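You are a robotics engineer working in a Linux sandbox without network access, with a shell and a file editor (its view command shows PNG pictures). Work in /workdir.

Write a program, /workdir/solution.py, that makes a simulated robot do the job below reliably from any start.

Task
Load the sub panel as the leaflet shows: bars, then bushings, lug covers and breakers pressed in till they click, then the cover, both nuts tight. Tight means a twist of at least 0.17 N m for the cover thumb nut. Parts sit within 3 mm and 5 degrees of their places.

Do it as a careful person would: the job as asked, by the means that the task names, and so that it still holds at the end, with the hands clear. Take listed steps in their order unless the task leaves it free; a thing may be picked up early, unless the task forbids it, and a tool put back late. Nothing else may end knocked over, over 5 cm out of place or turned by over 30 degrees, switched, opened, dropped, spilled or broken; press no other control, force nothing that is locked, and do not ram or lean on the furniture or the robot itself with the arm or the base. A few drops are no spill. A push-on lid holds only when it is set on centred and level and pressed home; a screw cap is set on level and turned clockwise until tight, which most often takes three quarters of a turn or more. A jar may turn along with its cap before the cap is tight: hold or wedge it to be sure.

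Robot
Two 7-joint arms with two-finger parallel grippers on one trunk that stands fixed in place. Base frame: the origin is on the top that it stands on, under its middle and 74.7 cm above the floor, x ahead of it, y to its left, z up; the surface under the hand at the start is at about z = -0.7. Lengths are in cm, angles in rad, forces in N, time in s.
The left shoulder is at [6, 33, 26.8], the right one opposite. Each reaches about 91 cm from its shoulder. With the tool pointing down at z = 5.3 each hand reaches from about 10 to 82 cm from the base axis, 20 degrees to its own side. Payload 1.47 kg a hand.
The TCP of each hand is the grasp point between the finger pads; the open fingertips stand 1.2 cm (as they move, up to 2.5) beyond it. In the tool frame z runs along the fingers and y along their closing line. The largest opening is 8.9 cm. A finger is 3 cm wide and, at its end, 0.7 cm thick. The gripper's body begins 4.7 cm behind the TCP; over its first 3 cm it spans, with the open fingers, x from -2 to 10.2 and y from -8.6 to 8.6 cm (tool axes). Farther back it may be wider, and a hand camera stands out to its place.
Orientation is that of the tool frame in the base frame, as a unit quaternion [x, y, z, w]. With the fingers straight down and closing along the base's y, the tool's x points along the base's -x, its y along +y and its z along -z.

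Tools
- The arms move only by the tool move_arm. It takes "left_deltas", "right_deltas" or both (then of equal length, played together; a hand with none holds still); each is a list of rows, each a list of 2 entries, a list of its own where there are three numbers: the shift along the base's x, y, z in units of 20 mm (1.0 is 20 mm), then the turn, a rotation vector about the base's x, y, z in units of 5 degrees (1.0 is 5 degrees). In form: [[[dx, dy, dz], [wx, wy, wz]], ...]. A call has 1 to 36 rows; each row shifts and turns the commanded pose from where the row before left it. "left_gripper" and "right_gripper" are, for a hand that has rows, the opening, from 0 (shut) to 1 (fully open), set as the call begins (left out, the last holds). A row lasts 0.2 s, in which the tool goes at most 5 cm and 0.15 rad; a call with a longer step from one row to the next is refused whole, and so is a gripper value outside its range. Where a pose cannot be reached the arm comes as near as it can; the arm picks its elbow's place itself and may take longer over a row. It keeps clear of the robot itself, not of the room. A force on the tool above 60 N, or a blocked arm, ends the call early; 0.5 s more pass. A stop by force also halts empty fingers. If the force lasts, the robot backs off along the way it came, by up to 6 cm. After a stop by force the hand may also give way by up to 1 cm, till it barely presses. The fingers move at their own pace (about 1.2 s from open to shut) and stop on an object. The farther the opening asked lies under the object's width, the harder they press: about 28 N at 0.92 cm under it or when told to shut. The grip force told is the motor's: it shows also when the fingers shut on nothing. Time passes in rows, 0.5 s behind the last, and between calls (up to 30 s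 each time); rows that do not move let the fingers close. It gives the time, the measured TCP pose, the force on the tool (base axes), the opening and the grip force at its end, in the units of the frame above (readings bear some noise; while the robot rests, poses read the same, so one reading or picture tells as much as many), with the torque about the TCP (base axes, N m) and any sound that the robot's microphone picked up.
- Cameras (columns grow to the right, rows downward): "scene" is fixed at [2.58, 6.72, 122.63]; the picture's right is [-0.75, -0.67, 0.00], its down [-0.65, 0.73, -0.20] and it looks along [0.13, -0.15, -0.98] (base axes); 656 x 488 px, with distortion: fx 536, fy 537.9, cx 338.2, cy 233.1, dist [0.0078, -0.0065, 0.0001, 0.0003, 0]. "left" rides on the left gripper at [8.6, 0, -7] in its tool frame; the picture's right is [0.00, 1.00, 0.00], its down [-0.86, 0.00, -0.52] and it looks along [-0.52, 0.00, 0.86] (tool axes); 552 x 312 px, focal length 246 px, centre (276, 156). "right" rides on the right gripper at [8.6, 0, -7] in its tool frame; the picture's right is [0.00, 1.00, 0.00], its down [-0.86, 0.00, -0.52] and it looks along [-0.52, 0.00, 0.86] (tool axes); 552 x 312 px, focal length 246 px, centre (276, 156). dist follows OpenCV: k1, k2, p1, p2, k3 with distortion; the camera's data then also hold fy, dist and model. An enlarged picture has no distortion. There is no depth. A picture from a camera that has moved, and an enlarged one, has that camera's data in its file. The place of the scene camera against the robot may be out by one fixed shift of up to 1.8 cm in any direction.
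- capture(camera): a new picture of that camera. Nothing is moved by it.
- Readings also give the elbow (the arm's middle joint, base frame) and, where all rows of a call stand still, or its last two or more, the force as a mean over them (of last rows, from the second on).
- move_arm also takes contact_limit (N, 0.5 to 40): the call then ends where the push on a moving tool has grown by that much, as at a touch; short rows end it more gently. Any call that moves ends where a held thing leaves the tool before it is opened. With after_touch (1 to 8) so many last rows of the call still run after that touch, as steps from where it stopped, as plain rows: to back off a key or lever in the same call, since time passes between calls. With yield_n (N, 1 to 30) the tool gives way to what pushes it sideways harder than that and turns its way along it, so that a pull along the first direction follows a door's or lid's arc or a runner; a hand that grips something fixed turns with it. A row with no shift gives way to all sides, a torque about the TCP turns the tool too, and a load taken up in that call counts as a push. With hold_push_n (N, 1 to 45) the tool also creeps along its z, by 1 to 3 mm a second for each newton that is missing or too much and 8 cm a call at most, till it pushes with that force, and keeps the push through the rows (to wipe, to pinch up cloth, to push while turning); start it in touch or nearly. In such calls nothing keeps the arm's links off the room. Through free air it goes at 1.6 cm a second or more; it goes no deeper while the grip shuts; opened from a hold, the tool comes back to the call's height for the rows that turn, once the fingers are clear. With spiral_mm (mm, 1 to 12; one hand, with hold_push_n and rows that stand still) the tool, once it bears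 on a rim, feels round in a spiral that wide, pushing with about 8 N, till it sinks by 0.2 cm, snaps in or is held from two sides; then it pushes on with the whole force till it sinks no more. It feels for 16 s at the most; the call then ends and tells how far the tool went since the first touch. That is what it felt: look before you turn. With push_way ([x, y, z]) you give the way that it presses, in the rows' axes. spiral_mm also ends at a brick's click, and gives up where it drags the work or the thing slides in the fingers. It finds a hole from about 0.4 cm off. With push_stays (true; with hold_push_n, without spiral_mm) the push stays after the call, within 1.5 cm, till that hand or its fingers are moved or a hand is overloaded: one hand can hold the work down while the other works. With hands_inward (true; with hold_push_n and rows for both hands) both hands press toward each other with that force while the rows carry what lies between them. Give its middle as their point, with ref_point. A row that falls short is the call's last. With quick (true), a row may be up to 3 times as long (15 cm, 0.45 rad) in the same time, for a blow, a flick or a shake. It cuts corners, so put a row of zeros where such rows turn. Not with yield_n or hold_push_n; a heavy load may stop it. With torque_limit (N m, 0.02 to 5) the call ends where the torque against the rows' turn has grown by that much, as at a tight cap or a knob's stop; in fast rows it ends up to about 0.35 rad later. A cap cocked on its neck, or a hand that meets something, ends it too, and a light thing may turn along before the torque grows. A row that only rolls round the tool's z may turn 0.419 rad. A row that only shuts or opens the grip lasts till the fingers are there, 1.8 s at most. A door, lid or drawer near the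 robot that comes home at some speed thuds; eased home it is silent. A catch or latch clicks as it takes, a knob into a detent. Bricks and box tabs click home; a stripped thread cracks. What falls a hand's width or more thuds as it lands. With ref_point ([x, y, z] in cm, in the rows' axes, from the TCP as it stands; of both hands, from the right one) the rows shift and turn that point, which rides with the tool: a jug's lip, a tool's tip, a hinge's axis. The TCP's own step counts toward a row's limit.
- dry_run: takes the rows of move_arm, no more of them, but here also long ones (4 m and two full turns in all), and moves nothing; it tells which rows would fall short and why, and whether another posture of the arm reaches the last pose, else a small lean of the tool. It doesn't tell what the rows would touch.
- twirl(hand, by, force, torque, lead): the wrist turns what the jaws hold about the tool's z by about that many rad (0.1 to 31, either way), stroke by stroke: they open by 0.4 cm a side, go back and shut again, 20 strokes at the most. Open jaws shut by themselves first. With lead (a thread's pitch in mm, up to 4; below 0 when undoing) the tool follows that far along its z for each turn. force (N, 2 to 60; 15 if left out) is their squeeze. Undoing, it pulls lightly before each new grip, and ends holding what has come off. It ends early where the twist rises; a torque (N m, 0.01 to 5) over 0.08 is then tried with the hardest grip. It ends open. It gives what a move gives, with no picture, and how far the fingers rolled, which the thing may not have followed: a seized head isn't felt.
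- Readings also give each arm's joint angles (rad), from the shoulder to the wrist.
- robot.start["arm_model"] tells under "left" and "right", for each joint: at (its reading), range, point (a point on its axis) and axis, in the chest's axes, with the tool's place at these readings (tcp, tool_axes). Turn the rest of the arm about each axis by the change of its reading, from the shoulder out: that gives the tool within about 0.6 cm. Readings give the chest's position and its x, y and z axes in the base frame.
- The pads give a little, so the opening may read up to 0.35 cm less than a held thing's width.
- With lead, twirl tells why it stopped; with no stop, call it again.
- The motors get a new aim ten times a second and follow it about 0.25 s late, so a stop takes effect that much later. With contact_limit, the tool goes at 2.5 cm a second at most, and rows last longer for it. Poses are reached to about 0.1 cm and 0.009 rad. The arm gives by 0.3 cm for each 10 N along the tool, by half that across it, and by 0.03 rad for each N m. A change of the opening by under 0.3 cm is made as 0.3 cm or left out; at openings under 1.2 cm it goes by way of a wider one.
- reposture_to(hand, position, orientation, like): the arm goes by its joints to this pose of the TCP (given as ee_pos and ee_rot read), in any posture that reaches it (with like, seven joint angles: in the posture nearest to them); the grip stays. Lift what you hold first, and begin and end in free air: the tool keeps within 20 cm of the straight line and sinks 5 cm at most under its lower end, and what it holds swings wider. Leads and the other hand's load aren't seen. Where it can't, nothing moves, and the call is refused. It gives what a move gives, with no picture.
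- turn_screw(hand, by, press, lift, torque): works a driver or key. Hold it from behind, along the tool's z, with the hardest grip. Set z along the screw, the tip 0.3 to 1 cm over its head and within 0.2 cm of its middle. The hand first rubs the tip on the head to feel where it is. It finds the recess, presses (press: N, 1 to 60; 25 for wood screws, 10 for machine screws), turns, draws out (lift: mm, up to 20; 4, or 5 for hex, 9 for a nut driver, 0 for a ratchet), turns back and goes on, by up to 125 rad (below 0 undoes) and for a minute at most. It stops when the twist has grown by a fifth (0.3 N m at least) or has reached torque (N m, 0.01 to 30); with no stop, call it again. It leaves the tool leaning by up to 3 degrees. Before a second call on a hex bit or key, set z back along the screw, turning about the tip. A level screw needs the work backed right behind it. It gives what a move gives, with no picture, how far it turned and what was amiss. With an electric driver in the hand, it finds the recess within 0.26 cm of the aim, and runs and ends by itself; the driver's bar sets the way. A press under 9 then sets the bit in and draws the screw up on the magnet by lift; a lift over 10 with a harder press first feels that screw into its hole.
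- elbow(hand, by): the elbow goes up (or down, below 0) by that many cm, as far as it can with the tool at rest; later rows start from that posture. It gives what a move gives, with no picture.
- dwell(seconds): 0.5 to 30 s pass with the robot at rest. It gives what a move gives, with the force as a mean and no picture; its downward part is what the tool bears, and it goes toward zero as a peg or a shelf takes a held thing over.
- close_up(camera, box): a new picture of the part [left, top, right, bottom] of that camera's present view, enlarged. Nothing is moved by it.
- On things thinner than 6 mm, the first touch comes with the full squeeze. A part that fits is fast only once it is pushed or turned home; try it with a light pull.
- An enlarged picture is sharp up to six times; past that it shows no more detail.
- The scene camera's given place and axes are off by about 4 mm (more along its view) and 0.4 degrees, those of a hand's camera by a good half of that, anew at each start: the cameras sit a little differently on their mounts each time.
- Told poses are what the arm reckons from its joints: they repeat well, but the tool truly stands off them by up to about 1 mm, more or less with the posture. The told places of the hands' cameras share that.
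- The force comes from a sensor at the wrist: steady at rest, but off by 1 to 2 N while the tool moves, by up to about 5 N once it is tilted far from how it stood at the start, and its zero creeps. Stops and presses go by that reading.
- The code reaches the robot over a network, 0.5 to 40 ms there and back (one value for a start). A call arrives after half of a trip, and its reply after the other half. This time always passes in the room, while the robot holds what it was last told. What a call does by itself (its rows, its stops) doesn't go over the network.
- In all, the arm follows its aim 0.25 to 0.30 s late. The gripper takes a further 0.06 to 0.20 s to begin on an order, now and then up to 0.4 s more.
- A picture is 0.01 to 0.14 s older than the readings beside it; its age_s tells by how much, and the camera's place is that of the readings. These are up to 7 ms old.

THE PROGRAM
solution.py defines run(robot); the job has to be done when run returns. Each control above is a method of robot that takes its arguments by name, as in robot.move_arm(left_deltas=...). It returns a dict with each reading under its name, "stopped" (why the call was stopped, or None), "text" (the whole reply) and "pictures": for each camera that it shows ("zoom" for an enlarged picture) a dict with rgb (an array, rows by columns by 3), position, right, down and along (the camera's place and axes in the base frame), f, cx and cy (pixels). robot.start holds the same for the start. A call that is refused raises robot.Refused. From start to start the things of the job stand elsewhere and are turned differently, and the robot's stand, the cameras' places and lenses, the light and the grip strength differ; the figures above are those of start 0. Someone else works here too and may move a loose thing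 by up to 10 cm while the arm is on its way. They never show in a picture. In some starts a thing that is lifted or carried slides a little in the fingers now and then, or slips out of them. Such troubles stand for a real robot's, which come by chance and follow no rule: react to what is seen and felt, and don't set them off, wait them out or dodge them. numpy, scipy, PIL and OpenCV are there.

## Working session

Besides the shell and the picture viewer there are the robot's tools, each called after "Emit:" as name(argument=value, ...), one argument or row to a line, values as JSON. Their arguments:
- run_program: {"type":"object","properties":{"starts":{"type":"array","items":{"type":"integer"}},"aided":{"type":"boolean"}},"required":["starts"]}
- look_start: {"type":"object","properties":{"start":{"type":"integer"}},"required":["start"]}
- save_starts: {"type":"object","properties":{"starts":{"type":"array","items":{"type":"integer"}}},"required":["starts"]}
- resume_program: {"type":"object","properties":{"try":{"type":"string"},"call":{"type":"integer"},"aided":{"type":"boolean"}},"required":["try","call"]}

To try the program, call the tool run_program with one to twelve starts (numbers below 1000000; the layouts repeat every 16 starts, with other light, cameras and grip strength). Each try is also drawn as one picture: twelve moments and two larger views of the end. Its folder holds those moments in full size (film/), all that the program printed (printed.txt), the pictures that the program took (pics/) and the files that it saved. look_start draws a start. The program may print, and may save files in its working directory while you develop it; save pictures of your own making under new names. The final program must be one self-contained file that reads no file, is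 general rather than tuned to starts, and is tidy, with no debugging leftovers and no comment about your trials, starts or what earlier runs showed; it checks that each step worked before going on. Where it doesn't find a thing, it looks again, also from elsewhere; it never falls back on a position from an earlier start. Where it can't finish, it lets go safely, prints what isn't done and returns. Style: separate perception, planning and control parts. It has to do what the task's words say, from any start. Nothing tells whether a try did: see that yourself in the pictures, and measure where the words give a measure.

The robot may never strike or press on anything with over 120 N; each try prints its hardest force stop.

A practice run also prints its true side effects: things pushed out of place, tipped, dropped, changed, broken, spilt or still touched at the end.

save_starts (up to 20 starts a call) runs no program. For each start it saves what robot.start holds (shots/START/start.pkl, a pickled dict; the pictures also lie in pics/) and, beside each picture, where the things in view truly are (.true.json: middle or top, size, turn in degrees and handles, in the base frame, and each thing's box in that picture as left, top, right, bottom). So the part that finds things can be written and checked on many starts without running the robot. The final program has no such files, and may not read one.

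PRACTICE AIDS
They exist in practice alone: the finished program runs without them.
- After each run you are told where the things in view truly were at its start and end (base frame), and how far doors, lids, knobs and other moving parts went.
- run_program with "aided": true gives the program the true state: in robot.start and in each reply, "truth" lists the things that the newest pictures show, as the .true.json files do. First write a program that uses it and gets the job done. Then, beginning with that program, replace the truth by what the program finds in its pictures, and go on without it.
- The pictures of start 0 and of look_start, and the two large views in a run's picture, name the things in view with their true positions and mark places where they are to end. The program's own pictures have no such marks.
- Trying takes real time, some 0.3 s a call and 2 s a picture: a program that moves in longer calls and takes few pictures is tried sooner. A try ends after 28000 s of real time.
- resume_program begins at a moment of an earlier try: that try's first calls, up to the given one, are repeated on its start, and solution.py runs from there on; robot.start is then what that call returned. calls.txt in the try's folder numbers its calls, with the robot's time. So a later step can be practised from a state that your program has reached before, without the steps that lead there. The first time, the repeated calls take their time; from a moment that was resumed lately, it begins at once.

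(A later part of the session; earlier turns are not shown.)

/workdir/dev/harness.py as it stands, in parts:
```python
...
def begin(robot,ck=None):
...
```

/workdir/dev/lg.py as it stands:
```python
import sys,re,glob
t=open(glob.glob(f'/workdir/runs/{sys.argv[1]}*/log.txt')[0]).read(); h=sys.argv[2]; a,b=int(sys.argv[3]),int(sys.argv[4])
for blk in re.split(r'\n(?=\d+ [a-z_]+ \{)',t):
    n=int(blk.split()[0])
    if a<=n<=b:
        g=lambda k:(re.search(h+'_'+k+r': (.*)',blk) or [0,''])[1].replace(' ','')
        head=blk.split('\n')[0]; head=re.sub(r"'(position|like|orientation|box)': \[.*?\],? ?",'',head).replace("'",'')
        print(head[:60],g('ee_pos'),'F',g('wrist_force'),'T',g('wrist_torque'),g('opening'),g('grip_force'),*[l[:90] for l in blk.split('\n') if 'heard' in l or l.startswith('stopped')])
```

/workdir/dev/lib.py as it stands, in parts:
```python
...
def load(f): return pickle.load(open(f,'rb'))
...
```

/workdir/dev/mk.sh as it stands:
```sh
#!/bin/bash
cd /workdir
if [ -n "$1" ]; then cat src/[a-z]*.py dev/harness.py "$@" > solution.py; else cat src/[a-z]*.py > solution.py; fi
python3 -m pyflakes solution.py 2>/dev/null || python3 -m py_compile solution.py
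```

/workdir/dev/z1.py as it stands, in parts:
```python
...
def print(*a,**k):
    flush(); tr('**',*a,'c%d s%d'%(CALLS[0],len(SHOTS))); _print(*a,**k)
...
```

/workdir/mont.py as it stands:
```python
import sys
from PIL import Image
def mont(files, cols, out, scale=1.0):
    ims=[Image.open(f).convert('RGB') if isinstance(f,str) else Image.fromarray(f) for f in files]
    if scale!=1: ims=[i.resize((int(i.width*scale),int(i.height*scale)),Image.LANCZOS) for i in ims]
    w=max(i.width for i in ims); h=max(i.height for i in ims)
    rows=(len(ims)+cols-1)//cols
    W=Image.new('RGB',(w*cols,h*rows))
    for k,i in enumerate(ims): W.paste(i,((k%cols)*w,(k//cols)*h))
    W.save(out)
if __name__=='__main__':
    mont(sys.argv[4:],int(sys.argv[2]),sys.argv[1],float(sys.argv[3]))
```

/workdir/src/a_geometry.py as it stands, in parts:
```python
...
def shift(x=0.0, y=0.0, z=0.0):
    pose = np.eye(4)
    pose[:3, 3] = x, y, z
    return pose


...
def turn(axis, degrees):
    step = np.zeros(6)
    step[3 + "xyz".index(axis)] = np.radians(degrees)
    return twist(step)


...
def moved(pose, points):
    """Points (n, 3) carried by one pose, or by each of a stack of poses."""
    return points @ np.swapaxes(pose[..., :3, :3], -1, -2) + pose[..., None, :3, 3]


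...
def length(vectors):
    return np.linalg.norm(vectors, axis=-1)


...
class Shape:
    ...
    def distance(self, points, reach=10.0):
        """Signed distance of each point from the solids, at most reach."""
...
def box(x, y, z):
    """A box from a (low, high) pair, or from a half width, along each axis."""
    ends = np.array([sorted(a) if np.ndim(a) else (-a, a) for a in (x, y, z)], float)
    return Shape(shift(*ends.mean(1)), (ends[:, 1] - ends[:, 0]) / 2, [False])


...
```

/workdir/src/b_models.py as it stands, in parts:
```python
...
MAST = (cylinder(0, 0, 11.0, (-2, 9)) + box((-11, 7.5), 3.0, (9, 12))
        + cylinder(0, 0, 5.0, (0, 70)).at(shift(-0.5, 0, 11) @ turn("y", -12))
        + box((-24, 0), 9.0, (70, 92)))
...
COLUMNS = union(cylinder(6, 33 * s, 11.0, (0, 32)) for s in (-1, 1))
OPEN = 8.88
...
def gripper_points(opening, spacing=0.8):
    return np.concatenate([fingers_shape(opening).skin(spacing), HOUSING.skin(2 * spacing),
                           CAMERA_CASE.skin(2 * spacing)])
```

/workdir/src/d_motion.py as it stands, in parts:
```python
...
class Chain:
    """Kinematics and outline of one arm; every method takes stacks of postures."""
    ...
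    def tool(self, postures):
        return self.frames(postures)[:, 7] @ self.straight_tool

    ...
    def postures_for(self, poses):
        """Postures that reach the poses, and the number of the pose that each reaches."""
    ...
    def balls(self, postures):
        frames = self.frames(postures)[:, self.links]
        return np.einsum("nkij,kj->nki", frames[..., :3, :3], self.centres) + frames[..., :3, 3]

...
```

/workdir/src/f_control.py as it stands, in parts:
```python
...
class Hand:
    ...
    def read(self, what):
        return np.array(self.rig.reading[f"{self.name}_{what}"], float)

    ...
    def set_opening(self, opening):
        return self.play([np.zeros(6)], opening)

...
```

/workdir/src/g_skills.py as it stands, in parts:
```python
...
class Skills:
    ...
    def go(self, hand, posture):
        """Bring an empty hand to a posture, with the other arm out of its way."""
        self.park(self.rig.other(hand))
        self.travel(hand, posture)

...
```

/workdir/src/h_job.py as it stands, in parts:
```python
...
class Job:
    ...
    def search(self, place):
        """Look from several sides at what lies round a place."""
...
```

Emit:
run_program(
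  starts=[18,20,21,22,23,24,25,26],
  aided=true,
)

```text
start 18: the program ran to its end; ended at 312 s after 247 calls; force stops 0; side effects: none; picture: runs/040_start18/film.png
truly, at the start (base frame, cm): silver neutral bar middle [57.1, -22.1, 0.2], turned -88.0 degrees; copper ground bar middle [47.2, -0.1, 0.2], turned -93.0 degrees; gray panel cover middle [44.9, 56.2, 2.1], turned -17.0 degrees; black double breaker middle [32.3, -23.5, 1.9], turned -50.0 degrees; gray single breaker middle [29.6, -8.7, 0.7], turned -44.0 degrees; black single breaker middle [19.4, -30.7, 0.7], turned -153.0 degrees; gray double breaker middle [44.3, 23.3, 1.9], turned -5.0 degrees; white single breaker middle [12.5, -9.1, 0.7], turned -81.0 degrees; black single breaker middle [49.3, -19.5, 0.7], turned 97.0 degrees; black cable bushing middle [41.7, 6.1, 0.6], turned -128.0 degrees; yellow lug cover middle [12.5, 24.4, 0.5], turned 66.0 degrees; cover thumb nut middle [18.3, 26.7, 0.2], turned 108.0 degrees; black cable bushing middle [6.5, 21.9, 0.6], turned -42.0 degrees; yellow lug cover middle [45.1, 34.1, 0.5], turned 21.0 degrees; cover thumb nut middle [24.9, 33.1, 0.2], turned 67.0 degrees; leaflet middle [64.8, 19.4, 12.7], turned -87.0 degrees
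truly, at the end (base frame, cm): silver neutral bar middle [35.4, 15.5, 4.7], turned -86.0 degrees; copper ground bar middle [22.9, 14.6, 4.7], turned -86.0 degrees; gray panel cover middle [44.9, 56.2, 2.1], turned -17.0 degrees; black double breaker middle [32.3, -23.5, 1.9], turned -50.0 degrees; gray single breaker middle [29.6, -8.7, 0.7], turned -44.0 degrees; black single breaker middle [19.4, -30.7, 0.7], turned -153.0 degrees; gray double breaker middle [44.3, 23.3, 1.9], turned -5.0 degrees; white single breaker middle [12.5, -9.1, 0.7], turned -81.0 degrees; black single breaker middle [49.3, -19.5, 0.7], turned 97.0 degrees; black cable bushing middle [33.0, 2.7, 1.9], turned -17.0 degrees; yellow lug cover middle [12.5, 24.4, 0.5], turned 66.0 degrees; cover thumb nut middle [18.3, 26.7, 0.2], turned 108.0 degrees; black cable bushing middle [6.5, 21.9, 0.6], turned -42.0 degrees; yellow lug cover middle [45.1, 34.1, 0.5], turned 21.0 degrees; cover thumb nut middle [24.9, 33.1, 0.2], turned 67.0 degrees
Looking again: the fingers met something on their way to the bushing.
Stopped, because no clear way for the arm. Not fitted: bushing, lug cover, lug cover, 60 A breaker, 20 A breaker, 15 A breaker, 30 A breaker, GFI breaker, 15 A breaker, cover, thumb nut, thumb nut.

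start 20: the program ran to its end; ended at 1973 s after 1332 calls; force stops 0; side effects: none; picture: runs/040_start20/film.png
truly, at the start (base frame, cm): silver neutral bar middle [33.1, -47.7, 0.2], turned 152.0 degrees; copper ground bar middle [53.5, -38.9, 0.2], turned -28.0 degrees; gray panel cover middle [31.2, 44.5, 2.1], turned 99.0 degrees; black double breaker middle [15.0, 6.6, 1.9], turned -15.0 degrees; gray single breaker middle [12.5, -4.8, 0.7], turned 9.0 degrees; black single breaker middle [47.8, -12.5, 0.7], turned 44.0 degrees; gray double breaker middle [57.8, -27.8, 1.9], turned -46.0 degrees; white single breaker middle [28.8, -29.9, 0.7], turned -28.0 degrees; black single breaker middle [41.1, -27.1, 0.7], turned -128.0 degrees; black cable bushing middle [43.6, 16.6, 0.6], turned -4.0 degrees; yellow lug cover middle [48.2, 2.8, 0.5], turned -122.0 degrees; cover thumb nut middle [47.2, 34.2, 0.2], turned -25.0 degrees; black cable bushing middle [54.2, 5.1, 0.6], turned -23.0 degrees; yellow lug cover middle [49.3, 24.2, 0.5], turned -166.0 degrees; leaflet middle [68.2, -0.2, 12.7], turned -90.0 degrees
truly, at the end (base frame, cm): copper ground bar middle [25.3, -0.1, 4.7], turned 91.0 degrees; gray panel cover middle [31.6, -0.1, 9.6], turned -89.0 degrees; black double breaker middle [31.5, 7.6, 7.2], turned -89.0 degrees; gray single breaker middle [31.6, 3.8, 7.2], turned -89.0 degrees; black single breaker middle [31.7, -8.9, 7.2], turned -89.0 degrees; gray double breaker middle [31.6, -2.6, 7.2], turned -89.0 degrees; white single breaker middle [31.7, -6.4, 7.2], turned -89.0 degrees; black single breaker middle [31.6, 1.3, 7.2], turned -89.0 degrees; black cable bushing middle [28.8, -12.7, 1.9], turned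 28.0 degrees; yellow lug cover middle [28.8, 12.8, 4.4], turned -180.0 degrees; cover thumb nut middle [38.5, 13.7, 9.4], turned 59.0 degrees; black cable bushing middle [34.8, -12.6, 1.9], turned -105.0 degrees; yellow lug cover middle [34.0, 12.8, 4.4], turned 1.0 degrees; cover thumb nut middle [49.7, 24.0, 0.7], turned -90.0 degrees
Looking again: the thumb nut is not where it was.
Looking again: the thumb nut is not where it was.
Looking again: the thumb nut is not where it was.
Looking again: the thumb nut is not where it was.
Looking again: the thumb nut is not where it was.
Stopped, because the thumb nut could not be seated. Not fitted: thumb nut.

start 21: the program ran to its end; ended at 2143 s after 1440 calls; force stops 0; side effects: none; picture: runs/040_start21/film.png
truly, at the start (base frame, cm): silver neutral bar middle [36.3, -20.5, -0.1], turned 9.0 degrees; copper ground bar middle [55.8, -14.8, -0.1], turned 165.0 degrees; gray panel cover middle [48.1, 57.6, 1.8], turned 11.0 degrees; black double breaker middle [34.4, -8.5, 1.6], turned -26.0 degrees; gray single breaker middle [6.3, -10.6, 0.4], turned -147.0 degrees; black single breaker middle [18.8, -6.2, 0.4], turned 21.0 degrees; gray double breaker middle [23.3, -17.9, 1.6], turned -142.0 degrees; white single breaker middle [51.7, -26.1, 0.4], turned 105.0 degrees; black single breaker middle [20.2, -34.0, 0.4], turned -162.0 degrees; black cable bushing middle [43.4, 17.3, 0.3], turned -51.0 degrees; yellow lug cover middle [10.5, 15.0, 0.2], turned 12.0 degrees; cover thumb nut middle [15.5, 29.2, -0.1], turned -15.0 degrees; black cable bushing middle [38.4, 31.4, 0.3], turned -89.0 degrees; yellow lug cover middle [50.3, 29.5, 0.2], turned 146.0 degrees; cover thumb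 nut middle [42.5, 25.0, -0.1], turned -24.0 degrees; leaflet middle [66.4, 16.5, 12.4], turned -90.0 degrees
truly, at the end (base frame, cm): silver neutral bar middle [37.1, 13.6, 4.4], turned 87.0 degrees; copper ground bar middle [24.5, 14.2, 4.4], turned -93.0 degrees; gray panel cover middle [30.8, 13.8, 9.3], turned 87.0 degrees; black double breaker middle [31.2, 21.5, 6.9], turned -93.0 degrees; gray single breaker middle [31.0, 17.7, 6.9], turned -93.0 degrees; black single breaker middle [30.9, 15.2, 6.9], turned -93.0 degrees; gray double breaker middle [30.7, 11.4, 6.9], turned -93.0 degrees; white single breaker middle [30.5, 7.6, 6.9], turned -93.0 degrees; black single breaker middle [30.4, 5.0, 6.9], turned -93.0 degrees; black cable bushing middle [33.2, 1.2, 1.6], turned 58.0 degrees; cover thumb nut middle [15.5, 29.2, -0.1], turned -15.0 degrees; black cable bushing middle [27.2, 1.5, 1.6], turned -87.0 degrees; yellow lug cover middle [34.0, 26.6, 4.1], turned -2.0 degrees; cover thumb nut middle [38.6, 27.1, 9.1], turned 155.0 degrees
Looking again: the thumb nut is not where it was.
Looking again: the thumb nut is not where it was.
Looking again: the thumb nut is not where it was.
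Looking again: the thumb nut is not where it was.
Looking again: the thumb nut is not where it was.
Looking again: the thumb nut is not where it was.
Looking again: the thumb nut is not where it was.
Looking again: the thumb nut is not where it was.
Stopped, because the thumb nut could not be seated. Not fitted: thumb nut.

start 22: the program ran to its end; ended at 835 s after 505 calls; force stops 1, the hardest at 60 N; side effects: none; picture: runs/040_start22/film.png
truly, at the start (base frame, cm): silver neutral bar middle [45.2, -60.0, 0.4], turned 129.0 degrees; copper ground bar middle [42.9, -45.6, 0.4], turned -57.0 degrees; gray panel cover middle [44.5, 22.3, 2.3], turned 175.0 degrees; black double breaker middle [24.5, -37.1, 2.1], turned -66.0 degrees; gray single breaker middle [12.9, -14.3, 0.8], turned -31.0 degrees; black single breaker middle [43.8, -28.9, 0.8], turned -56.0 degrees; gray double breaker middle [30.9, -47.3, 2.1], turned 111.0 degrees; white single breaker middle [23.0, -61.5, 0.8], turned -69.0 degrees; black single breaker middle [11.4, -44.7, 0.8], turned 110.0 degrees; black cable bushing middle [10.1, 13.0, 0.7], turned 87.0 degrees; yellow lug cover middle [42.2, 7.4, 0.6], turned 168.0 degrees; cover thumb nut middle [43.9, -9.0, 0.3], turned -20.0 degrees; black cable bushing middle [22.6, 9.2, 0.7], turned 74.0 degrees; yellow lug cover middle [29.0, 5.7, 0.6], turned -92.0 degrees; cover thumb nut middle [44.5, -0.8, 0.3], turned 119.0 degrees; leaflet middle [64.8, -16.9, 12.8], turned -93.0 degrees
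truly, at the end (base frame, cm): silver neutral bar middle [36.3, -15.3, 4.9], turned -93.0 degrees; copper ground bar middle [23.7, -14.5, 4.9], turned -93.0 degrees; gray panel cover middle [44.5, 22.3, 2.3], turned 175.0 degrees; black double breaker middle [30.4, -7.3, 7.4], turned -93.0 degrees; gray single breaker middle [12.0, -14.0, 0.8], turned -121.0 degrees; black single breaker middle [43.8, -28.9, 0.8], turned -56.0 degrees; gray double breaker middle [30.9, -47.3, 2.1], turned 111.0 degrees; white single breaker middle [23.0, -61.5, 0.8], turned -69.0 degrees; black single breaker middle [11.4, -44.7, 0.8], turned 110.0 degrees; black cable bushing middle [26.3, -27.3, 2.0], turned -157.0 degrees; yellow lug cover middle [28.1, -2.0, 4.5], turned -4.0 degrees; cover thumb nut middle [43.9, -9.0, 0.3], turned -20.0 degrees; black cable bushing middle [32.3, -27.6, 2.0], turned 133.0 degrees; yellow lug cover middle [33.3, -2.3, 4.5], turned -94.0 degrees; cover thumb nut middle [44.5, -0.8, 0.3], turned 119.0 degrees
Looking again: the fingers met something on their way to the 20 A breaker.
Trying again: no clear way for the arm.
Trying again: no clear way for the arm.
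Trying again: no clear way for the arm.
Trying again: no clear way for the arm.
Trying again: no clear way for the arm.
Trying again: no clear way for the arm.
Trying again: no clear way for the arm.
Trying again: no clear way for the arm.
Trying again: no clear way for the arm.
Trying again: no clear way for the arm.
Trying again: no clear way for the arm.
Trying again: no clear way for the arm.
Stopped, because the 20 A breaker could not be seated. Not fitted: 20 A breaker, 15 A breaker, 30 A breaker, GFI breaker, 15 A breaker, cover, thumb nut, thumb nut.

start 23: the program ran to its end; ended at 3157 s after 1909 calls; force stops 0; side effects: none; picture: runs/040_start23/film.png
truly, at the start (base frame, cm): silver neutral bar middle [31.4, -47.3, 0.3], turned 118.0 degrees; copper ground bar middle [60.3, -33.2, 0.3], turned -95.0 degrees; gray panel cover middle [39.0, 40.6, 2.2], turned -136.0 degrees; black double breaker middle [19.9, -18.6, 2.0], turned 23.0 degrees; gray single breaker middle [49.3, -19.0, 0.8], turned -123.0 degrees; black single breaker middle [40.1, -41.1, 0.8], turned -166.0 degrees; gray double breaker middle [14.8, -6.9, 2.0], turned -72.0 degrees; white single breaker middle [51.8, -38.1, 0.8], turned 71.0 degrees; black single breaker middle [37.1, -22.2, 0.8], turned -11.0 degrees; black cable bushing middle [36.1, 20.2, 0.7], turned -66.0 degrees; cover thumb nut middle [51.2, 15.6, 0.3], turned 113.0 degrees; black cable bushing middle [11.3, 24.0, 0.7], turned 64.0 degrees; yellow lug cover middle [46.7, -7.2, 0.6], turned 152.0 degrees; cover thumb nut middle [41.3, 13.1, 0.3], turned -13.0 degrees; leaflet middle [66.8, 2.1, 12.8], turned -81.0 degrees; panel cover rest middle [41.7, 37.7, 0.2], turned -63.0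 degrees
truly, at the end (base frame, cm): copper ground bar middle [25.3, -2.2, 4.8], turned -84.0 degrees; gray panel cover middle [31.6, -1.5, 9.7], turned 96.0 degrees; black double breaker middle [30.7, 6.1, 7.4], turned -84.0 degrees; gray single breaker middle [31.1, 2.3, 7.4], turned -84.0 degrees; black single breaker middle [32.5, -10.4, 7.4], turned -82.0 degrees; gray double breaker middle [31.8, -4.0, 7.4], turned -84.0 degrees; white single breaker middle [32.2, -7.8, 7.3], turned -84.0 degrees; black single breaker middle [31.4, -0.2, 7.4], turned -84.0 degrees; black cable bushing middle [35.9, -13.7, 2.0], turned -60.0 degrees; cover thumb nut middle [37.1, 12.8, 9.5], turned -43.0 degrees; yellow lug cover middle [32.8, 11.5, 4.5], turned 96.0 degrees; cover thumb nut middle [46.0, 24.0, 0.3], turned 6.0 degrees
Looking again: the lug cover could not be lifted.
Trying again: the thumb nut is not home.
Looking again: the thumb nut is not where it was.
Trying again: the part does not go into its seat.
Trying again: the part does not go into its seat.
Trying again: the part does not go into its seat.
Trying again: the part does not go into its seat.
Trying again: the part does not go into its seat.
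Trying again: the part does not go into its seat.
Trying again: the part does not go into its seat.
Trying again: the part does not go into its seat.
Trying again: the part does not go into its seat.
Trying again: the part does not go into its seat.
Trying again: the part does not go into its seat.
Stopped, because the thumb nut could not be seated. Not fitted: thumb nut, thumb nut.

start 24: the program ran to its end; ended at 1896 s after 1562 calls; force stops 0; side effects: none; picture: runs/040_start24/film.png
truly, at the start (base frame, cm): silver neutral bar middle [56.9, -59.2, 0.1], turned 120.0 degrees; copper ground bar middle [44.0, -62.8, 0.1], turned 78.0 degrees; gray panel cover middle [19.6, 13.3, 1.9], turned 177.0 degrees; black double breaker middle [37.9, -46.8, 1.8], turned 17.0 degrees; gray single breaker middle [23.7, -61.2, 0.5], turned 31.0 degrees; black single breaker middle [42.3, -34.9, 2.6], turned 166.0 degrees; gray double breaker middle [10.9, -71.6, 1.8], turned -145.0 degrees; white single breaker middle [21.7, -49.8, 0.5], turned -51.0 degrees; black single breaker middle [34.4, -60.3, 0.5], turned -67.0 degrees; black cable bushing middle [17.2, -4.5, 0.5], turned -115.0 degrees; yellow lug cover middle [38.8, -18.1, 0.4], turned 6.0 degrees; cover thumb nut middle [44.5, -14.6, 0.1], turned -121.0 degrees; black cable bushing middle [12.5, -22.3, 0.5], turned 90.0 degrees; yellow lug cover middle [36.8, -5.2, 0.4], turned 49.0 degrees; cover thumb nut middle [41.3, -8.9, 0.1], turned 75.0 degrees; leaflet middle [61.4, -24.3, 12.6], turned -97.0 degrees
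truly, at the end (base frame, cm): silver neutral bar middle [32.8, -24.5, 4.6], turned -93.0 degrees; copper ground bar middle [20.2, -24.0, 4.6], turned 87.0 degrees; gray panel cover middle [29.7, 15.1, 1.6], turned 169.0 degrees; black double breaker middle [26.9, -16.7, 7.1], turned -93.0 degrees; gray single breaker middle [26.7, -20.5, 7.1], turned -92.0 degrees; black single breaker middle [26.6, -23.0, 7.1], turned -92.0 degrees; gray double breaker middle [26.4, -26.8, 7.1], turned -93.0 degrees; white single breaker middle [26.2, -30.6, 7.1], turned -93.0 degrees; black single breaker middle [26.1, -33.1, 7.1], turned -93.0 degrees; black cable bushing middle [28.9, -37.0, 1.8], turned -152.0 degrees; yellow lug cover middle [24.6, -11.4, 4.3], turned -3.0 degrees; cover thumb nut middle [44.5, -14.6, 0.1], turned -121.0 degrees; black cable bushing middle [22.9, -36.7, 1.8], turned 38.0 degrees; yellow lug cover middle [29.8, -11.6, 4.3], turned -94.0 degrees; cover thumb nut middle [41.3, -8.9, 0.1], turned 75.0 degrees
Looking again: the fingers met something on their way to the bushing.
Looking again: the part slipped out of the fingers.
Looking again: the part slipped out of the fingers.
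Looking again: the part slipped out of the fingers.
Looking again: the part slipped out of the fingers.
Looking again: the part slipped out of the fingers.
Looking again: the part slipped out of the fingers.
Looking again: the part slipped out of the fingers.
Looking again: the part slipped out of the fingers.
Looking again: the part slipped out of the fingers.
Looking again: the part slipped out of the fingers.
Looking again: the part slipped out of the fingers.
Looking again: the part slipped out of the fingers.
Looking again: the part slipped out of the fingers.
Looking again: the part slipped out of the fingers.
Stopped, because the cover could not be seated. Not fitted: cover, thumb nut, thumb nut.

start 25: the program ran to its end; ended at 2301 s after 1600 calls; force stops 0; side effects: none; picture: runs/040_start25/film.png
truly, at the start (base frame, cm): silver neutral bar middle [32.8, -4.8, 0.6], turned 40.0 degrees; copper ground bar middle [47.9, 2.8, 0.6], turned 105.0 degrees; gray panel cover middle [36.8, 55.9, 2.2], turned -132.0 degrees; black double breaker middle [46.1, -17.6, 2.3], turned 68.0 degrees; gray single breaker middle [17.2, -22.5, 1.0], turned -62.0 degrees; black single breaker middle [13.7, 3.8, 1.0], turned 48.0 degrees; gray double breaker middle [16.1, -8.6, 2.3], turned -3.0 degrees; white single breaker middle [28.8, -27.9, 1.0], turned -98.0 degrees; black single breaker middle [61.9, -18.2, 1.0], turned -142.0 degrees; black cable bushing middle [37.6, 16.3, 0.9], turned 159.0 degrees; yellow lug cover middle [41.6, 22.2, 0.8], turned -4.0 degrees; cover thumb nut middle [43.1, 33.2, 0.5], turned -24.0 degrees; black cable bushing middle [12.1, 17.3, 0.9], turned -99.0 degrees; yellow lug cover middle [42.8, 15.7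, 0.8], turned -113.0 degrees; cover thumb nut middle [42.2, 1.2, 0.5], turned 83.0 degrees; leaflet middle [61.4, 14.9, 13.0], turned -80.0 degrees
truly, at the end (base frame, cm): silver neutral bar middle [32.6, 13.4, 5.1], turned -84.0 degrees; copper ground bar middle [20.1, 12.1, 5.1], turned 96.0 degrees; gray panel cover middle [26.3, 12.6, 10.0], turned 96.0 degrees; black double breaker middle [25.5, 20.3, 7.6], turned -84.0 degrees; gray single breaker middle [26.0, 16.5, 7.6], turned -84.0 degrees; black single breaker middle [27.3, 3.9, 7.6], turned -84.0 degrees; gray double breaker middle [26.6, 10.2, 7.6], turned -84.0 degrees; white single breaker middle [27.0, 6.4, 7.6], turned -84.0 degrees; black single breaker middle [26.2, 14.0, 7.6], turned -84.0 degrees; black cable bushing middle [30.7, 0.5, 2.2], turned -102.0 degrees; yellow lug cover middle [22.4, 25.2, 4.7], turned -84.0 degrees; cover thumb nut middle [20.8, -1.6, 9.7], turned -101.0 degrees; yellow lug cover middle [27.6, 25.7, 4.7], turned -174.0 degrees; cover thumb nut middle [32.0, 27.0, 9.7], turned 26.0 degrees
Looking again: the neutral bar could not be lifted.
Looking again: the neutral bar could not be lifted.
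Looking again: the neutral bar could not be lifted.
Looking again: the part slipped out of the fingers.
Looking again: the part slipped out of the fingers.
Looking again: the neutral bar could not be lifted.
Trying again: the neutral bar lies otherwise than was thought.
Trying again: the neutral bar lies otherwise than was thought.
Looking again: the neutral bar could not be lifted.
Looking again: the part slipped out of the fingers.
The panel is loaded and both nuts are tight.

start 26: the program ran to its end; ended at 171 s after 166 calls; force stops 0; side effects: none; picture: runs/040_start26/film.png
truly, at the start (base frame, cm): silver neutral bar middle [47.2, -25.0, 0.1], turned -34.0 degrees; copper ground bar middle [1.1, -19.8, 0.1], turned 55.0 degrees; gray panel cover middle [40.0, 34.4, 2.0], turned -4.0 degrees; black double breaker middle [34.2, -21.2, 1.8], turned -168.0 degrees; gray single breaker middle [16.0, -6.9, 0.5], turned 2.0 degrees; black single breaker middle [21.9, -30.1, 2.6], turned -107.0 degrees; gray double breaker middle [22.1, -44.8, 1.8], turned -41.0 degrees; white single breaker middle [52.1, -38.6, 0.5], turned 139.0 degrees; black single breaker middle [40.4, -44.9, 0.5], turned -133.0 degrees; black cable bushing middle [45.1, 16.9, 0.4], turned 164.0 degrees; yellow lug cover middle [15.6, 1.2, 0.3], turned 139.0 degrees; cover thumb nut middle [46.1, 2.3, 0.0], turned -176.0 degrees; black cable bushing middle [8.9, 12.6, 0.4], turned -150.0 degrees; cover thumb nut middle [43.5, 7.6, 0.0], turned 63.0 degrees
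truly, at the end (base frame, cm): silver neutral bar middle [47.2, -25.0, 0.1], turned -34.0 degrees; copper ground bar middle [1.1, -19.8, 0.1], turned 55.0 degrees; gray panel cover middle [40.0, 34.4, 2.0], turned -4.0 degrees; black double breaker middle [34.2, -21.2, 1.8], turned -168.0 degrees; gray single breaker middle [16.0, -6.9, 0.5], turned 2.0 degrees; black single breaker middle [21.9, -30.1, 2.6], turned -107.0 degrees; gray double breaker middle [22.1, -44.8, 1.8], turned -41.0 degrees; white single breaker middle [52.1, -38.6, 0.5], turned 139.0 degrees; black single breaker middle [40.4, -44.9, 0.5], turned -133.0 degrees; black cable bushing middle [45.1, 16.9, 0.4], turned 164.0 degrees; yellow lug cover middle [15.6, 1.2, 0.3], turned 139.0 degrees; cover thumb nut middle [46.1, 2.3, 0.0], turned -176.0 degrees; black cable bushing middle [8.9, 12.6, 0.4], turned -150.0 degrees; cover thumb nut middle [43.5, 7.6, 0.0], turned 63.0 degrees
Stopped, because no clear way for the arm. Not fitted: neutral bar, ground bar, bushing, bushing, lug cover, lug cover, 60 A breaker, 20 A breaker, 15 A breaker, 30 A breaker, GFI breaker, 15 A breaker, cover, thumb nut, thumb nut.
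```

```bash
cd /workdir
for s in 18 22 26; do echo "== $s"; grep -v "no clear way" runs/040_start$s/trace.txt | tail -6 | cut -c1-250; done; for s in 20 21 23 24 25; do tail -1 runs/040_start$s/trace.txt; done
```

```text
== 18
  shows True [-0.01 -0.01 -0.00] 0.70 s92 [('[0.0 0.1 0.2]', 0)]
bushing left SEAT from [6.5 21.9 0.6] up1.0 w2.9 tilt10 cost23 c218 t425
  seen [-0.03 0.02 -0.14] [0 -0 0] s93 
** Looking again: the fingers met something on their way to the bushing. c239 s94
  search [7.0 21.4 10.5]
end c247 t491 sim312
== 22
20 A breaker left to [12 -14]up1 from [12.0 -13.9 1.0] up-0.0 w7.6 tilt45 cost20 c488 t1120
20 A breaker left to [12 -14]up1 from [12.0 -13.9 1.0] up-0.0 w7.6 tilt45 cost20 c489 t1146
20 A breaker left to [12 -14]up1 from [12.0 -13.9 1.0] up-0.0 w7.6 tilt45 cost20 c490 t1169
20 A breaker left to [12 -14]up1 from [12.0 -13.9 1.0] up-0.0 w7.6 tilt45 cost20 c491 t1191
** Stopped, because the 20 A breaker could not be seated. Not fitted: 20 A breaker, 15 A breaker, 30 A breaker, GFI breaker, 15 A breaker, cover, thumb nut, thumb nut. c492 s143
end c505 t1240 sim835
== 26
  search [-2.0 -54.8 0.6]
  review [-2 -55] c133 t270 gone [] new [] missing ['ground bar'] strays 5
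  search [53.7 29.4 0.6]
  review [54 29] c155 t297 gone [] new [] missing ['ground bar'] strays 7
  search [1.0 -20.1 0.6]
end c166 t336 sim172
end c1332 t2517 sim1973
end c1440 t2639 sim2143
end c1909 t4522 sim3158
end c1562 t2428 sim1896
end c1600 t2853 sim2301
```

```bash
cd /workdir && python3 dev/lg.py 040_start18 left 229 247 | cut -c1-190; tail -14 runs/040_start18/log.txt | grep joint; grep -A40 "^23[4-9] " runs/040_start18/log.txt | grep "left_joint" | head -6; echo; grep -n "20 A" runs/040_start22/trace.txt | head -3; grep -B1 -A3 "met something" runs/040_start22/trace.txt; grep -n "passed its limit" runs/040_start22/log.txt | cut -c1-200
```

```text
229 reposture_to {hand: left, } [15.05,8.9,14.66] F [0.0,-0.1,0.3] T [0.04,0.0,-0.02] 3.96 0.0 stopped RAISED reposture_to was refused: it found no way there; nothing moved
230 reposture_to {hand: left, } [9.26,14.71,12.87] F [-0.1,-0.2,0.0] T [0.03,-0.02,-0.01] 3.96 0.1
231 reposture_to {hand: left, } [9.26,14.71,12.87] F [-0.1,-0.2,0.0] T [0.03,-0.02,-0.01] 3.96 0.1 stopped RAISED reposture_to was refused: it found no way there; nothing moved
232 reposture_to {hand: left, } [7.69,18.12,12.47] F [0.0,-0.1,0.1] T [0.02,0.0,-0.01] 3.96 0.1
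233 reposture_to {hand: left, } [7.69,18.12,12.47] F [0.0,-0.1,0.1] T [0.02,0.0,-0.01] 3.96 0.1 stopped RAISED reposture_to was refused: it found no way there; nothing moved
234 move_arm {} [7.07,21.06,12.48] F [0.2,-0.1,0.2] T [0.02,0.03,-0.01] 3.96 0.1
235 close_up {camera: left, }  F  T   
236 move_arm {} [7.03,21.15,12.47] F [0.2,-0.3,-0.2] T [0.05,0.03,-0.01] 3.96 0.0
237 move_arm {contact_limit: 6.0} [7.0,21.43,10.38] F [-0.1,-0.2,-0.3] T [0.05,-0.01,-0.01] 3.96 0.0
238 move_arm {left_gripper: 0.4459459459459459} [7.0,21.42,10.39] F [-0.1,-0.3,-0.2] T [0.06,-0.01,-0.01] 3.96 0.0
239 move_arm {} [6.98,21.41,10.49] F [0.0,-0.1,0.0] T [0.02,0.01,-0.01] 3.96 0.1
240 reposture_to {hand: left, } [52.73,22.13,31.53] F [0.5,0.0,0.4] T [-0.01,0.09,-0.02] 3.96 0.0
241 reposture_to {hand: left, } [26.88,72.55,42.1] F [-0.1,0.4,-0.5] T [0.02,0.0,0.01] 3.96 0.1
242 reposture_to {hand: left, } [7.94,65.94,35.98] F [-0.2,-0.1,-0.2] T [0.03,-0.02,-0.01] 3.96 0.0
243 reposture_to {hand: left, } [34.01,47.87,30.81] F [-0.1,-0.1,0.4] T [0.04,-0.02,0.0] 3.96 0.1
244 reposture_to {hand: left, } [32.26,16.92,27.03] F [0.1,0.2,-0.3] T [-0.02,0.03,0.0] 3.96 0.1
245 close_up {camera: left, }  F  T   
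246 reposture_to {hand: left, } [34.13,47.79,30.71] F [-0.1,-0.1,-0.2] T [0.01,-0.01,0.0] 3.96 0.1
247 reposture_to {hand: left, } [8.09,65.93,35.99] F [-0.4,-0.3,-0.3] T [0.05,-0.06,-0.01] 3.96 0.2
left_joint angles: [-1.431, -0.496, -0.056, 2.128, -0.026, 1.508, -2.264]
right_joint angles: [-1.51, -0.49, 0.0, 2.126, 0.002, 1.504, -0.724]
left_joint angles: [1.037, -0.445, 0.08, 2.829, -2.936, -0.874, -2.548]
left_joint angles: [1.035, -0.436, 0.086, 2.827, -2.937, -0.878, -2.543]
left_joint angles: [1.038, -0.38, 0.077, 2.861, -2.932, -0.792, -2.571]
left_joint angles: [1.038, -0.38, 0.077, 2.861, -2.932, -0.792, -2.571]
left_joint angles: [1.038, -0.384, 0.077, 2.859, -2.934, -0.796, -2.569]
left_joint angles: [0.091, -0.424, 0.047, 2.517, -1.806, 0.119, -2.512]

39:20 A breaker left to [15 -12]up0 from [12.9 -14.3 0.9] up-0.0 w7.6 tilt15 cost8 c397 t797
41:20 A breaker right to [16 12]up1 from [12.0 -14.0 0.9] up0.0 w7.6 tilt60 cost15 c427 t855
43:** Looking again: the fingers met something on their way to the 20 A breaker. c450 s131
  seen [0.03 0.07 0.03] [0 0 -0] s129  [0.02 0.01 -0.07]0.83
** Looking again: the fingers met something on their way to the 20 A breaker. c450 s131
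  search [12.1 -13.9 11.3]
  review [12 -14] c480 t926 gone [] new ['20 A breaker[12.0 -13.9 1.0]up-0.0'] missing [] strays 6
20 A breaker left to [12 -14]up1 from [12.0 -13.9 1.0] up-0.0 w7.6 tilt45 cost20 c480 t929
2429:stopped in row 3 (right hand): the force on the tool passed its limit at 60 N (the readings are from after the stop); the commanded pose is now the measured one
```

```bash
cd /workdir && python3 dev/lg.py 040_start26 right 155 166 | cut -c1-190;  grep -A40 "^15[6-9] \|^16[0-3] " runs/040_start26/log.txt | grep "_joint" | head -12
```

```text
155 close_up {camera: left, }  F  T   
156 reposture_to {hand: left, } [7.97,-65.96,36.05] F [-0.2,-0.1,-0.2] T [0.02,-0.03,0.0] 8.89 0.1
157 reposture_to {hand: left, } [7.97,-65.97,36.05] F [-0.2,-0.1,-0.3] T [0.02,-0.03,0.01] 8.89 0.0
158 reposture_to {hand: left, } [7.96,-65.96,36.05] F [-0.2,-0.3,-0.2] T [0.05,-0.03,0.01] 8.89 0.0
159 reposture_to {hand: left, } [7.93,-65.98,36.05] F [-0.2,-0.3,-0.2] T [0.05,-0.03,0.01] 8.89 0.1
160 reposture_to {hand: left, } [7.96,-65.97,36.04] F [-0.2,-0.1,-0.3] T [0.02,-0.04,0.0] 8.89 0.2
161 reposture_to {hand: left, } [7.93,-65.98,36.05] F [-0.2,0.0,-0.3] T [0.01,-0.03,0.0] 8.89 0.2
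162 close_up {camera: left, }  F  T   
163 reposture_to {hand: left, } [7.95,-65.97,36.05] F [-0.1,-0.2,-0.2] T [0.02,-0.02,0.0] 8.89 0.2
164 reposture_to {hand: left, } [7.99,-65.95,36.05] F [0.0,-0.1,-0.3] T [0.01,-0.01,0.0] 8.89 0.0
165 reposture_to {hand: left, } [7.99,-65.95,36.05] F [-0.2,0.0,-0.4] T [0.01,-0.03,0.01] 8.89 0.1
166 reposture_to {hand: left, } [7.95,-65.97,36.05] F [-0.2,-0.1,-0.4] T [0.02,-0.02,0.0] 8.89 0.1
left_joint angles: [-0.536, -0.353, 0.009, 2.264, -0.344, 1.161, 1.229]
right_joint angles: [-1.468, -0.494, -0.035, 2.126, -0.014, 1.508, 0.073]
left_joint angles: [-1.48, -0.492, -0.019, 2.126, -0.01, 1.508, 1.649]
right_joint angles: [-1.468, -0.494, -0.035, 2.126, -0.014, 1.508, 0.073]
left_joint angles: [-0.909, -0.428, 0.101, 2.145, -0.124, 1.456, 1.721]
right_joint angles: [-1.468, -0.494, -0.035, 2.126, -0.014, 1.508, 0.073]
left_joint angles: [-0.367, -0.37, 0.243, 2.169, -0.225, 1.393, 1.784]
right_joint angles: [-1.468, -0.494, -0.035, 2.126, -0.014, 1.508, 0.073]
left_joint angles: [0.173, -0.307, 0.382, 2.19, -0.328, 1.332, 1.84]
right_joint angles: [-1.468, -0.494, -0.035, 2.126, -0.014, 1.508, 0.073]
left_joint angles: [0.735, -0.246, 0.515, 2.211, -0.438, 1.279, 1.906]
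right_joint angles: [-1.468, -0.494, -0.035, 2.126, -0.014, 1.508, 0.073]
```

```bash
cd /workdir && grep -A30 "^237 " runs/040_start18/log.txt | grep -v "^left_\|^right_\|^chest" | head -5 | cut -c1-400; cat runs/040*/log.txt | grep -v "^left_\|^right_\|^chest\|^[0-9]\|time:" | sed 's/[-0-9.]\+/N/g' | cut -c1-210 | sort | uniq -c | sort -rn | head -30;  python3 dev/lg.py 040_start22 right 438 451 | cut -c1-190
```

```text
237 move_arm {'contact_limit': 6.0}
   time: 279.8
left hand out of reach, approached as far as the arm can: row 7 (row 7: the arm would meet the robot's body; short by 0.4 cm and 0.0 rad)
left joints allow a turn about the tool's z of: [0.349, 0.0]
head pan, tilt: [0.251, 1.073]
   2539 right joints allow a turn about the tool's z of: [N, N]
   2275 left joints allow a turn about the tool's z of: [N, N]
   2160    N times; it has an f, cx and cy of its own
   1176 head pan, tilt: [N, N]
    254 stops so far: N, the hardest at N N
    102 stopped in row N (right hand): the force on the tool changed by as much as was asked; the commanded pose now lies on the row's line, as far along as the tool got
     89 stopped in row N (left hand): the force on the tool changed by as much as was asked; the commanded pose now lies on the row's line, as far along as the tool got
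     56 heard: snap
     31 the left tool went since the first touch: [N, N, N]
     28 stopped RAISED reposture_to was refused: it found no way there; nothing moved
     17 stopped RAISED the part slipped out of the fingers
     16 the right tool went since the first touch: [N, N, N]
     12 left hand out of reach, approached as far as the arm can: row N (row N: the arm would meet the robot's body; short by N cm and N rad)
     11 strokes: N
     11 stopped in row N (right hand): the held thing left the tool; the commanded pose is now the measured one
     11 fingers rolled: N
      8 stopped: the twist at the wrist rose to the torque asked for
      6 stopped in row N (right hand): it sank and bears again, or is held from two sides; the commanded pose is now the measured one
      6 stopped in row N (left hand): the torque grew by the amount asked; the commanded pose is now the measured one
      6 stopped in row N (left hand): it sank and bears again, or is held from two sides; the commanded pose is now the measured one
      4 stopped in row N (left hand): the held thing left the tool; the commanded pose is now the measured one
      2 right hand out of reach, approached as far as the arm can: row N (row N: the arm would meet the robot's body; short by N cm and N rad)
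      2 head pan, tilt: [N, N]N reposture_to {'hand': 'left', 'position': [N, N, N], 'like': [N, N, N, N, N, N, N], 'orientation': [N, N, N, N]}
      1 stops so far: N, the hardest at N NN reposture_to {'hand': 'left', 'position': [N, N, N], 'like': [N, N, N, N, N, N, N], 'orientation': [N, N, N, N]}
      1 stopped in row N (right hand): the torque grew by the amount asked; the commanded pose is now the measured one
      1 stopped in row N (right hand): the force on the tool passed its limit at N N (the readings are from after the stop); the commanded pose is now the measured one
      1 stopped (right hand): the held thing left the tool; the commanded pose is now the measured one
      1 stopped (left hand): the held thing left the tool; the commanded pose is now the measured one
438 reposture_to {hand: right, } [38.12,-0.65,27.25] F [0.3,0.3,1.0] T [-0.12,0.15,0.03] 8.65 0.1
439 reposture_to {hand: right, } [25.11,0.13,22.67] F [0.0,0.2,0.6] T [-0.08,0.1,0.02] 8.65 0.0
440 reposture_to {hand: right, } [15.77,-5.85,20.74] F [0.1,0.2,0.5] T [-0.08,0.11,0.02] 8.65 0.1
441 reposture_to {hand: right, } [12.04,-14.0,23.41] F [-0.2,0.1,0.5] T [-0.06,0.09,0.01] 8.65 0.0
442 reposture_to {hand: right, } [12.0,-13.92,11.31] F [0.1,0.1,0.7] T [-0.08,0.13,0.03] 8.65 0.1
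443 close_up {camera: right, }  F  T   
444 move_arm {} [12.17,-13.98,11.4] F [0.0,0.3,0.6] T [-0.08,0.12,-0.01] 8.65 0.0
445 move_arm {contact_limit: 6.0} [12.0,-13.82,6.85] F [-0.1,0.2,0.6] T [-0.08,0.11,0.0] 8.65 0.0
446 close_up {camera: right, }  F  T   
447 move_arm {} [12.1,-13.9,6.73] F [-0.1,0.5,0.1] T [-0.05,0.07,-0.01] 8.65 0.1
448 move_arm {contact_limit: 6.0} [12.07,-13.87,6.24] F [-0.1,0.3,0.7] T [-0.09,0.12,-0.01] 8.65 0.0
449 move_arm {right_gripper: 0.9740990990990991} [12.08,-13.88,6.24] F [-0.1,0.3,0.8] T [-0.09,0.13,0.0] 8.65 0.2
450 move_arm {} [12.1,-13.92,11.34] F [0.0,0.3,0.5] T [-0.07,0.11,-0.01] 8.65 0.0
451 reposture_to {hand: right, } [12.1,-13.93,23.3] F [0.1,0.1,0.6] T [-0.07,0.12,0.01] 8.65 0.1
```

```bash
cd /workdir && sed -n '2420,2429p' runs/040_start22/log.txt | cut -c1-200 | grep "^[0-9]"; n=$(head -2429 runs/040_start22/log.txt | grep "^[0-9]* move_arm" | tail -1 | cut -d' ' -f1); python3 dev/lg.py 040_start22 right $((n-5)) $((n+2)) | cut -c1-150; cat > dev/q.py <<'E'
from lib import *
import re
st0=load('/workdir/shots/0/start.pkl'); ch={h:Chain(st0,h) for h in ('left','right')}
for f in sorted(glob.glob('/workdir/runs/04*/log.txt')):
    for blk in re.split(r'\n(?=\d+ [a-z_]+ \{)',open(f).read()):
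        m=re.search(r'(\w+) hand out of reach',blk)
        if m and 'RAISED' not in blk:
            h=m[1]; q=np.array(eval(re.search(h+r'_joint angles: (.*)',blk)[1])); c=ch[h]; b=c.balls(q[None]); T=c.tool(q[None])[0]
            a,bb=c.pairs; d=length(b[0,a]-b[0,bb])-c.radii[a]-c.radii[bb]; k=d.argmin()
            dm=MAST.distance(b[0],30)-c.radii; pts=moved(T,gripper_points(OPEN)); dc=COLUMNS.distance(pts,30)
            print(f[-10:-8],blk.split()[0],h,T[:3,3].round(1),T[:3,0].round(1),T[:3,2].round(1),q.round(1),'self %.1f'%d[k],c.links[a[k]],c.links[bb[k]],'mast %.1f'%dm.min(),c.links[dm.argmin()],'col %.1f'%dc.min(),gripper_points(OPEN)[dc.argmin()].round(1))
E
python3 dev/q.py
```

```text
194 move_arm {} [32.3,-27.62,4.89] F [-0.3,-0.1,2.8] T [-0.02,-0.02,0.01] 2.81 28.3
195 move_arm {} [32.3,-27.62,4.89] F [-0.3,-0.5,5.1] T [0.01,-0.01,0.02] 2.81 27.3
196 move_arm {} [32.3,-27.62,4.89] F [-0.3,-0.3,5.0] T [-0.02,-0.01,0.01] 2.81 27.3
197 move_arm {} [32.31,-27.63,4.88] F [-1.3,-0.9,8.0] T [0.0,0.02,0.02] 2.81 28.0
198 move_arm {} [32.34,-27.61,4.87] F [-3.5,-1.4,13.7] T [-0.02,0.07,0.01] 2.81 27.5
199 move_arm {} [32.26,-27.65,4.79] F [-0.8,0.2,0.5] T [-0.01,-0.2,0.01] 2.81 27.7 heard: snap stopped in row 3 (right hand): the force on the tool pa
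200 move_arm {right_gripper: 0.37162162162162155} [32.27,-27.65,4.82] F [-0.4,0.1,1.4] T [-0.01,-0.04,0.01] 3.29 0.2
201 move_arm {} [32.17,-27.69,14.29] F [-0.2,-0.3,0.1] T [0.04,-0.02,0.01] 3.29 0.0
18 234 left [ 7.1 21.  12.5] [ 0.9 -0.4 -0.2] [-0.2  0.  -1. ] [ 1.  -0.4  0.1  2.8 -2.9 -0.9 -2.5] self 0.4 1 7 mast 10.9 7 col 0.1 [-1.3 -7.8 -4.5]
18 236 left [ 7.  21.2 12.5] [ 0.9 -0.4 -0.2] [-0.2  0.1 -1. ] [ 1.  -0.4  0.1  2.8 -2.9 -0.9 -2.5] self 0.3 1 7 mast 11.0 7 col 0.0 [-1.3 -7.8 -4.5]
18 237 left [ 6.9 21.5 10.4] [ 0.9 -0.4 -0.2] [-0.2  0.1 -1. ] [ 1.  -0.4  0.1  2.9 -2.9 -0.8 -2.6] self 0.0 0 7 mast 10.7 7 col -0.2 [-1.3 -7.8 -4.5]
18 239 left [ 7.  21.4 10.5] [ 0.9 -0.4 -0.2] [-0.2  0.1 -1. ] [ 1.  -0.4  0.1  2.9 -2.9 -0.8 -2.6] self 0.1 0 7 mast 10.7 7 col -0.2 [-1.3 -7.8 -4.5]
21 1114 left [16.2 28.7 11.9] [ 0.8  0.5 -0.2] [-0.2 -0.1 -1. ] [-0.  -0.3  0.   2.8 -3.  -0.9 -2.7] self 0.7 0 7 mast 18.1 2 col 0.6 [-1.5 -5.2  1.2]
21 1149 left [16.4 28.7 11.8] [ 0.8  0.5 -0.3] [-0.2 -0.1 -1. ] [ 0.1 -0.3 -0.1  2.8 -3.  -0.9 -2.7] self 0.8 0 7 mast 18.3 2 col 0.7 [-1.5 -5.2  1.2]
21 1183 left [16.2 28.7 11.8] [ 0.8  0.5 -0.2] [-0.2 -0.1 -1. ] [ 0.1 -0.3 -0.1  2.8 -3.  -0.9 -2.7] self 0.7 0 7 mast 18.2 2 col 0.5 [-1.5 -5.2  1.2]
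21 1258 left [15.4 26.7  3.8] [0.  0.9 0.4] [ 0.   0.4 -0.9] [ 1.1  0.1  0.1  2.8  2.8 -0.6 -0.2] self 0.8 0 7 mast 9.6 5 col 0.5 [ 1.5 -5.2  1.2]
21 1301 left [15.3 26.9  4. ] [0.  0.9 0.4] [ 0.   0.4 -0.9] [ 1.1  0.1  0.1  2.8  2.8 -0.6 -0.2] self 0.6 0 7 mast 9.8 5 col 0.3 [ 1.5 -5.2  1.2]
21 1343 left [15.2 27.1  4. ] [0.  0.9 0.4] [ 0.   0.4 -0.9] [ 1.1  0.1  0.   2.8  2.8 -0.6 -0.2] self 0.4 0 7 mast 10.0 5 col 0.2 [ 1.5 -5.2  1.2]
21 1387 left [15.3 27.1  3.9] [0.  0.9 0.4] [ 0.   0.4 -0.9] [ 1.1  0.1  0.   2.8  2.8 -0.6 -0.2] self 0.5 0 7 mast 9.9 5 col 0.2 [ 1.5 -5.2  1.2]
21 1429 left [15.4 26.7  3.8] [0.  0.9 0.4] [ 0.   0.4 -0.9] [ 1.1  0.1  0.1  2.8  2.8 -0.6 -0.2] self 0.8 0 7 mast 9.5 5 col 0.5 [ 1.5 -5.2  1.2]
22 448 right [ 12.1 -13.9   6.2] [0.4 0.2 0.9] [ 0.8  0.4 -0.5] [ 3.1  0.7 -0.2  2.9  2.2 -0.7  0.3] self 1.7 0 5 mast 4.0 7 col 2.9 [ -3.5   5.2 -15. ]
24 227 right [ 12.8 -22.3   5.1] [ 1.  -0.1 -0.2] [-0.2  0.  -1. ] [ 0.6 -0.1  0.   2.9 -2.9 -0.6 -2.6] self 1.1 0 7 mast 12.6 7 col 0.7 [-1.3  7.8 -4.5]
```

```bash
cd /workdir && cat > dev/r.py <<'E'
def run(robot):
    job=begin(robot); S=job.scene; S.strays = box((-10, 90), 120, (-5, 11)) + box((49, 90), 120, (0, 28)); hand=job.rig.hands['left']; out=[]
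    for flip in (0,1):
      for pitch in (0,20,45):
        d=np.array([0.8,-0.6,0]); base=shift(*(np.array([6,33,24])+d*(24 if flip else 30)))@turn('z',np.degrees(np.arctan2(d[1],d[0])))@turn('y',180+pitch)
        poses=np.array([base@turn('z',a) for a in range(0,360,90)]); q,o=hand.chain.postures_for(poses)
        ok=(np.abs(q[:,4])>1.5)==flip; q=q[ok]
        if not len(q): print('none',flip,pitch); continue
        q=q[np.argmin(np.abs(q[:,6])+np.abs(q[:,2]))]
        try: job.skills.go(hand,q)
        except Trouble as e: print(flip,pitch,e); continue
        for op in (OPEN,3.0) if pitch==0 else (OPEN,):
          hand.set_opening(op)
          for roll in range(-150,151,15 if op>5 else 75):
            T=hand.pose; steps=[np.r_[0,0,-20,T[:3,2]*np.radians(roll)]]+[np.r_[-d*0.8,0,0,0]]*34
            rows=[[(s[:3]/2).tolist(),(np.degrees(s[3:])/5).tolist()] for s in steps]
            r=robot.dry_run(left_deltas=rows); out.append(dict(flip=flip,pitch=pitch,op=op,roll=roll,T=T,q=hand.posture,steps=steps,r={k:v for k,v in r.items() if k not in('pictures','truth')}))
    pickle.dump(out,open('probe.pkl','wb')); print(str(out[0]['r'])[:700])
E
dev/mk.sh dev/r.py
```

```text
(no output)
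```

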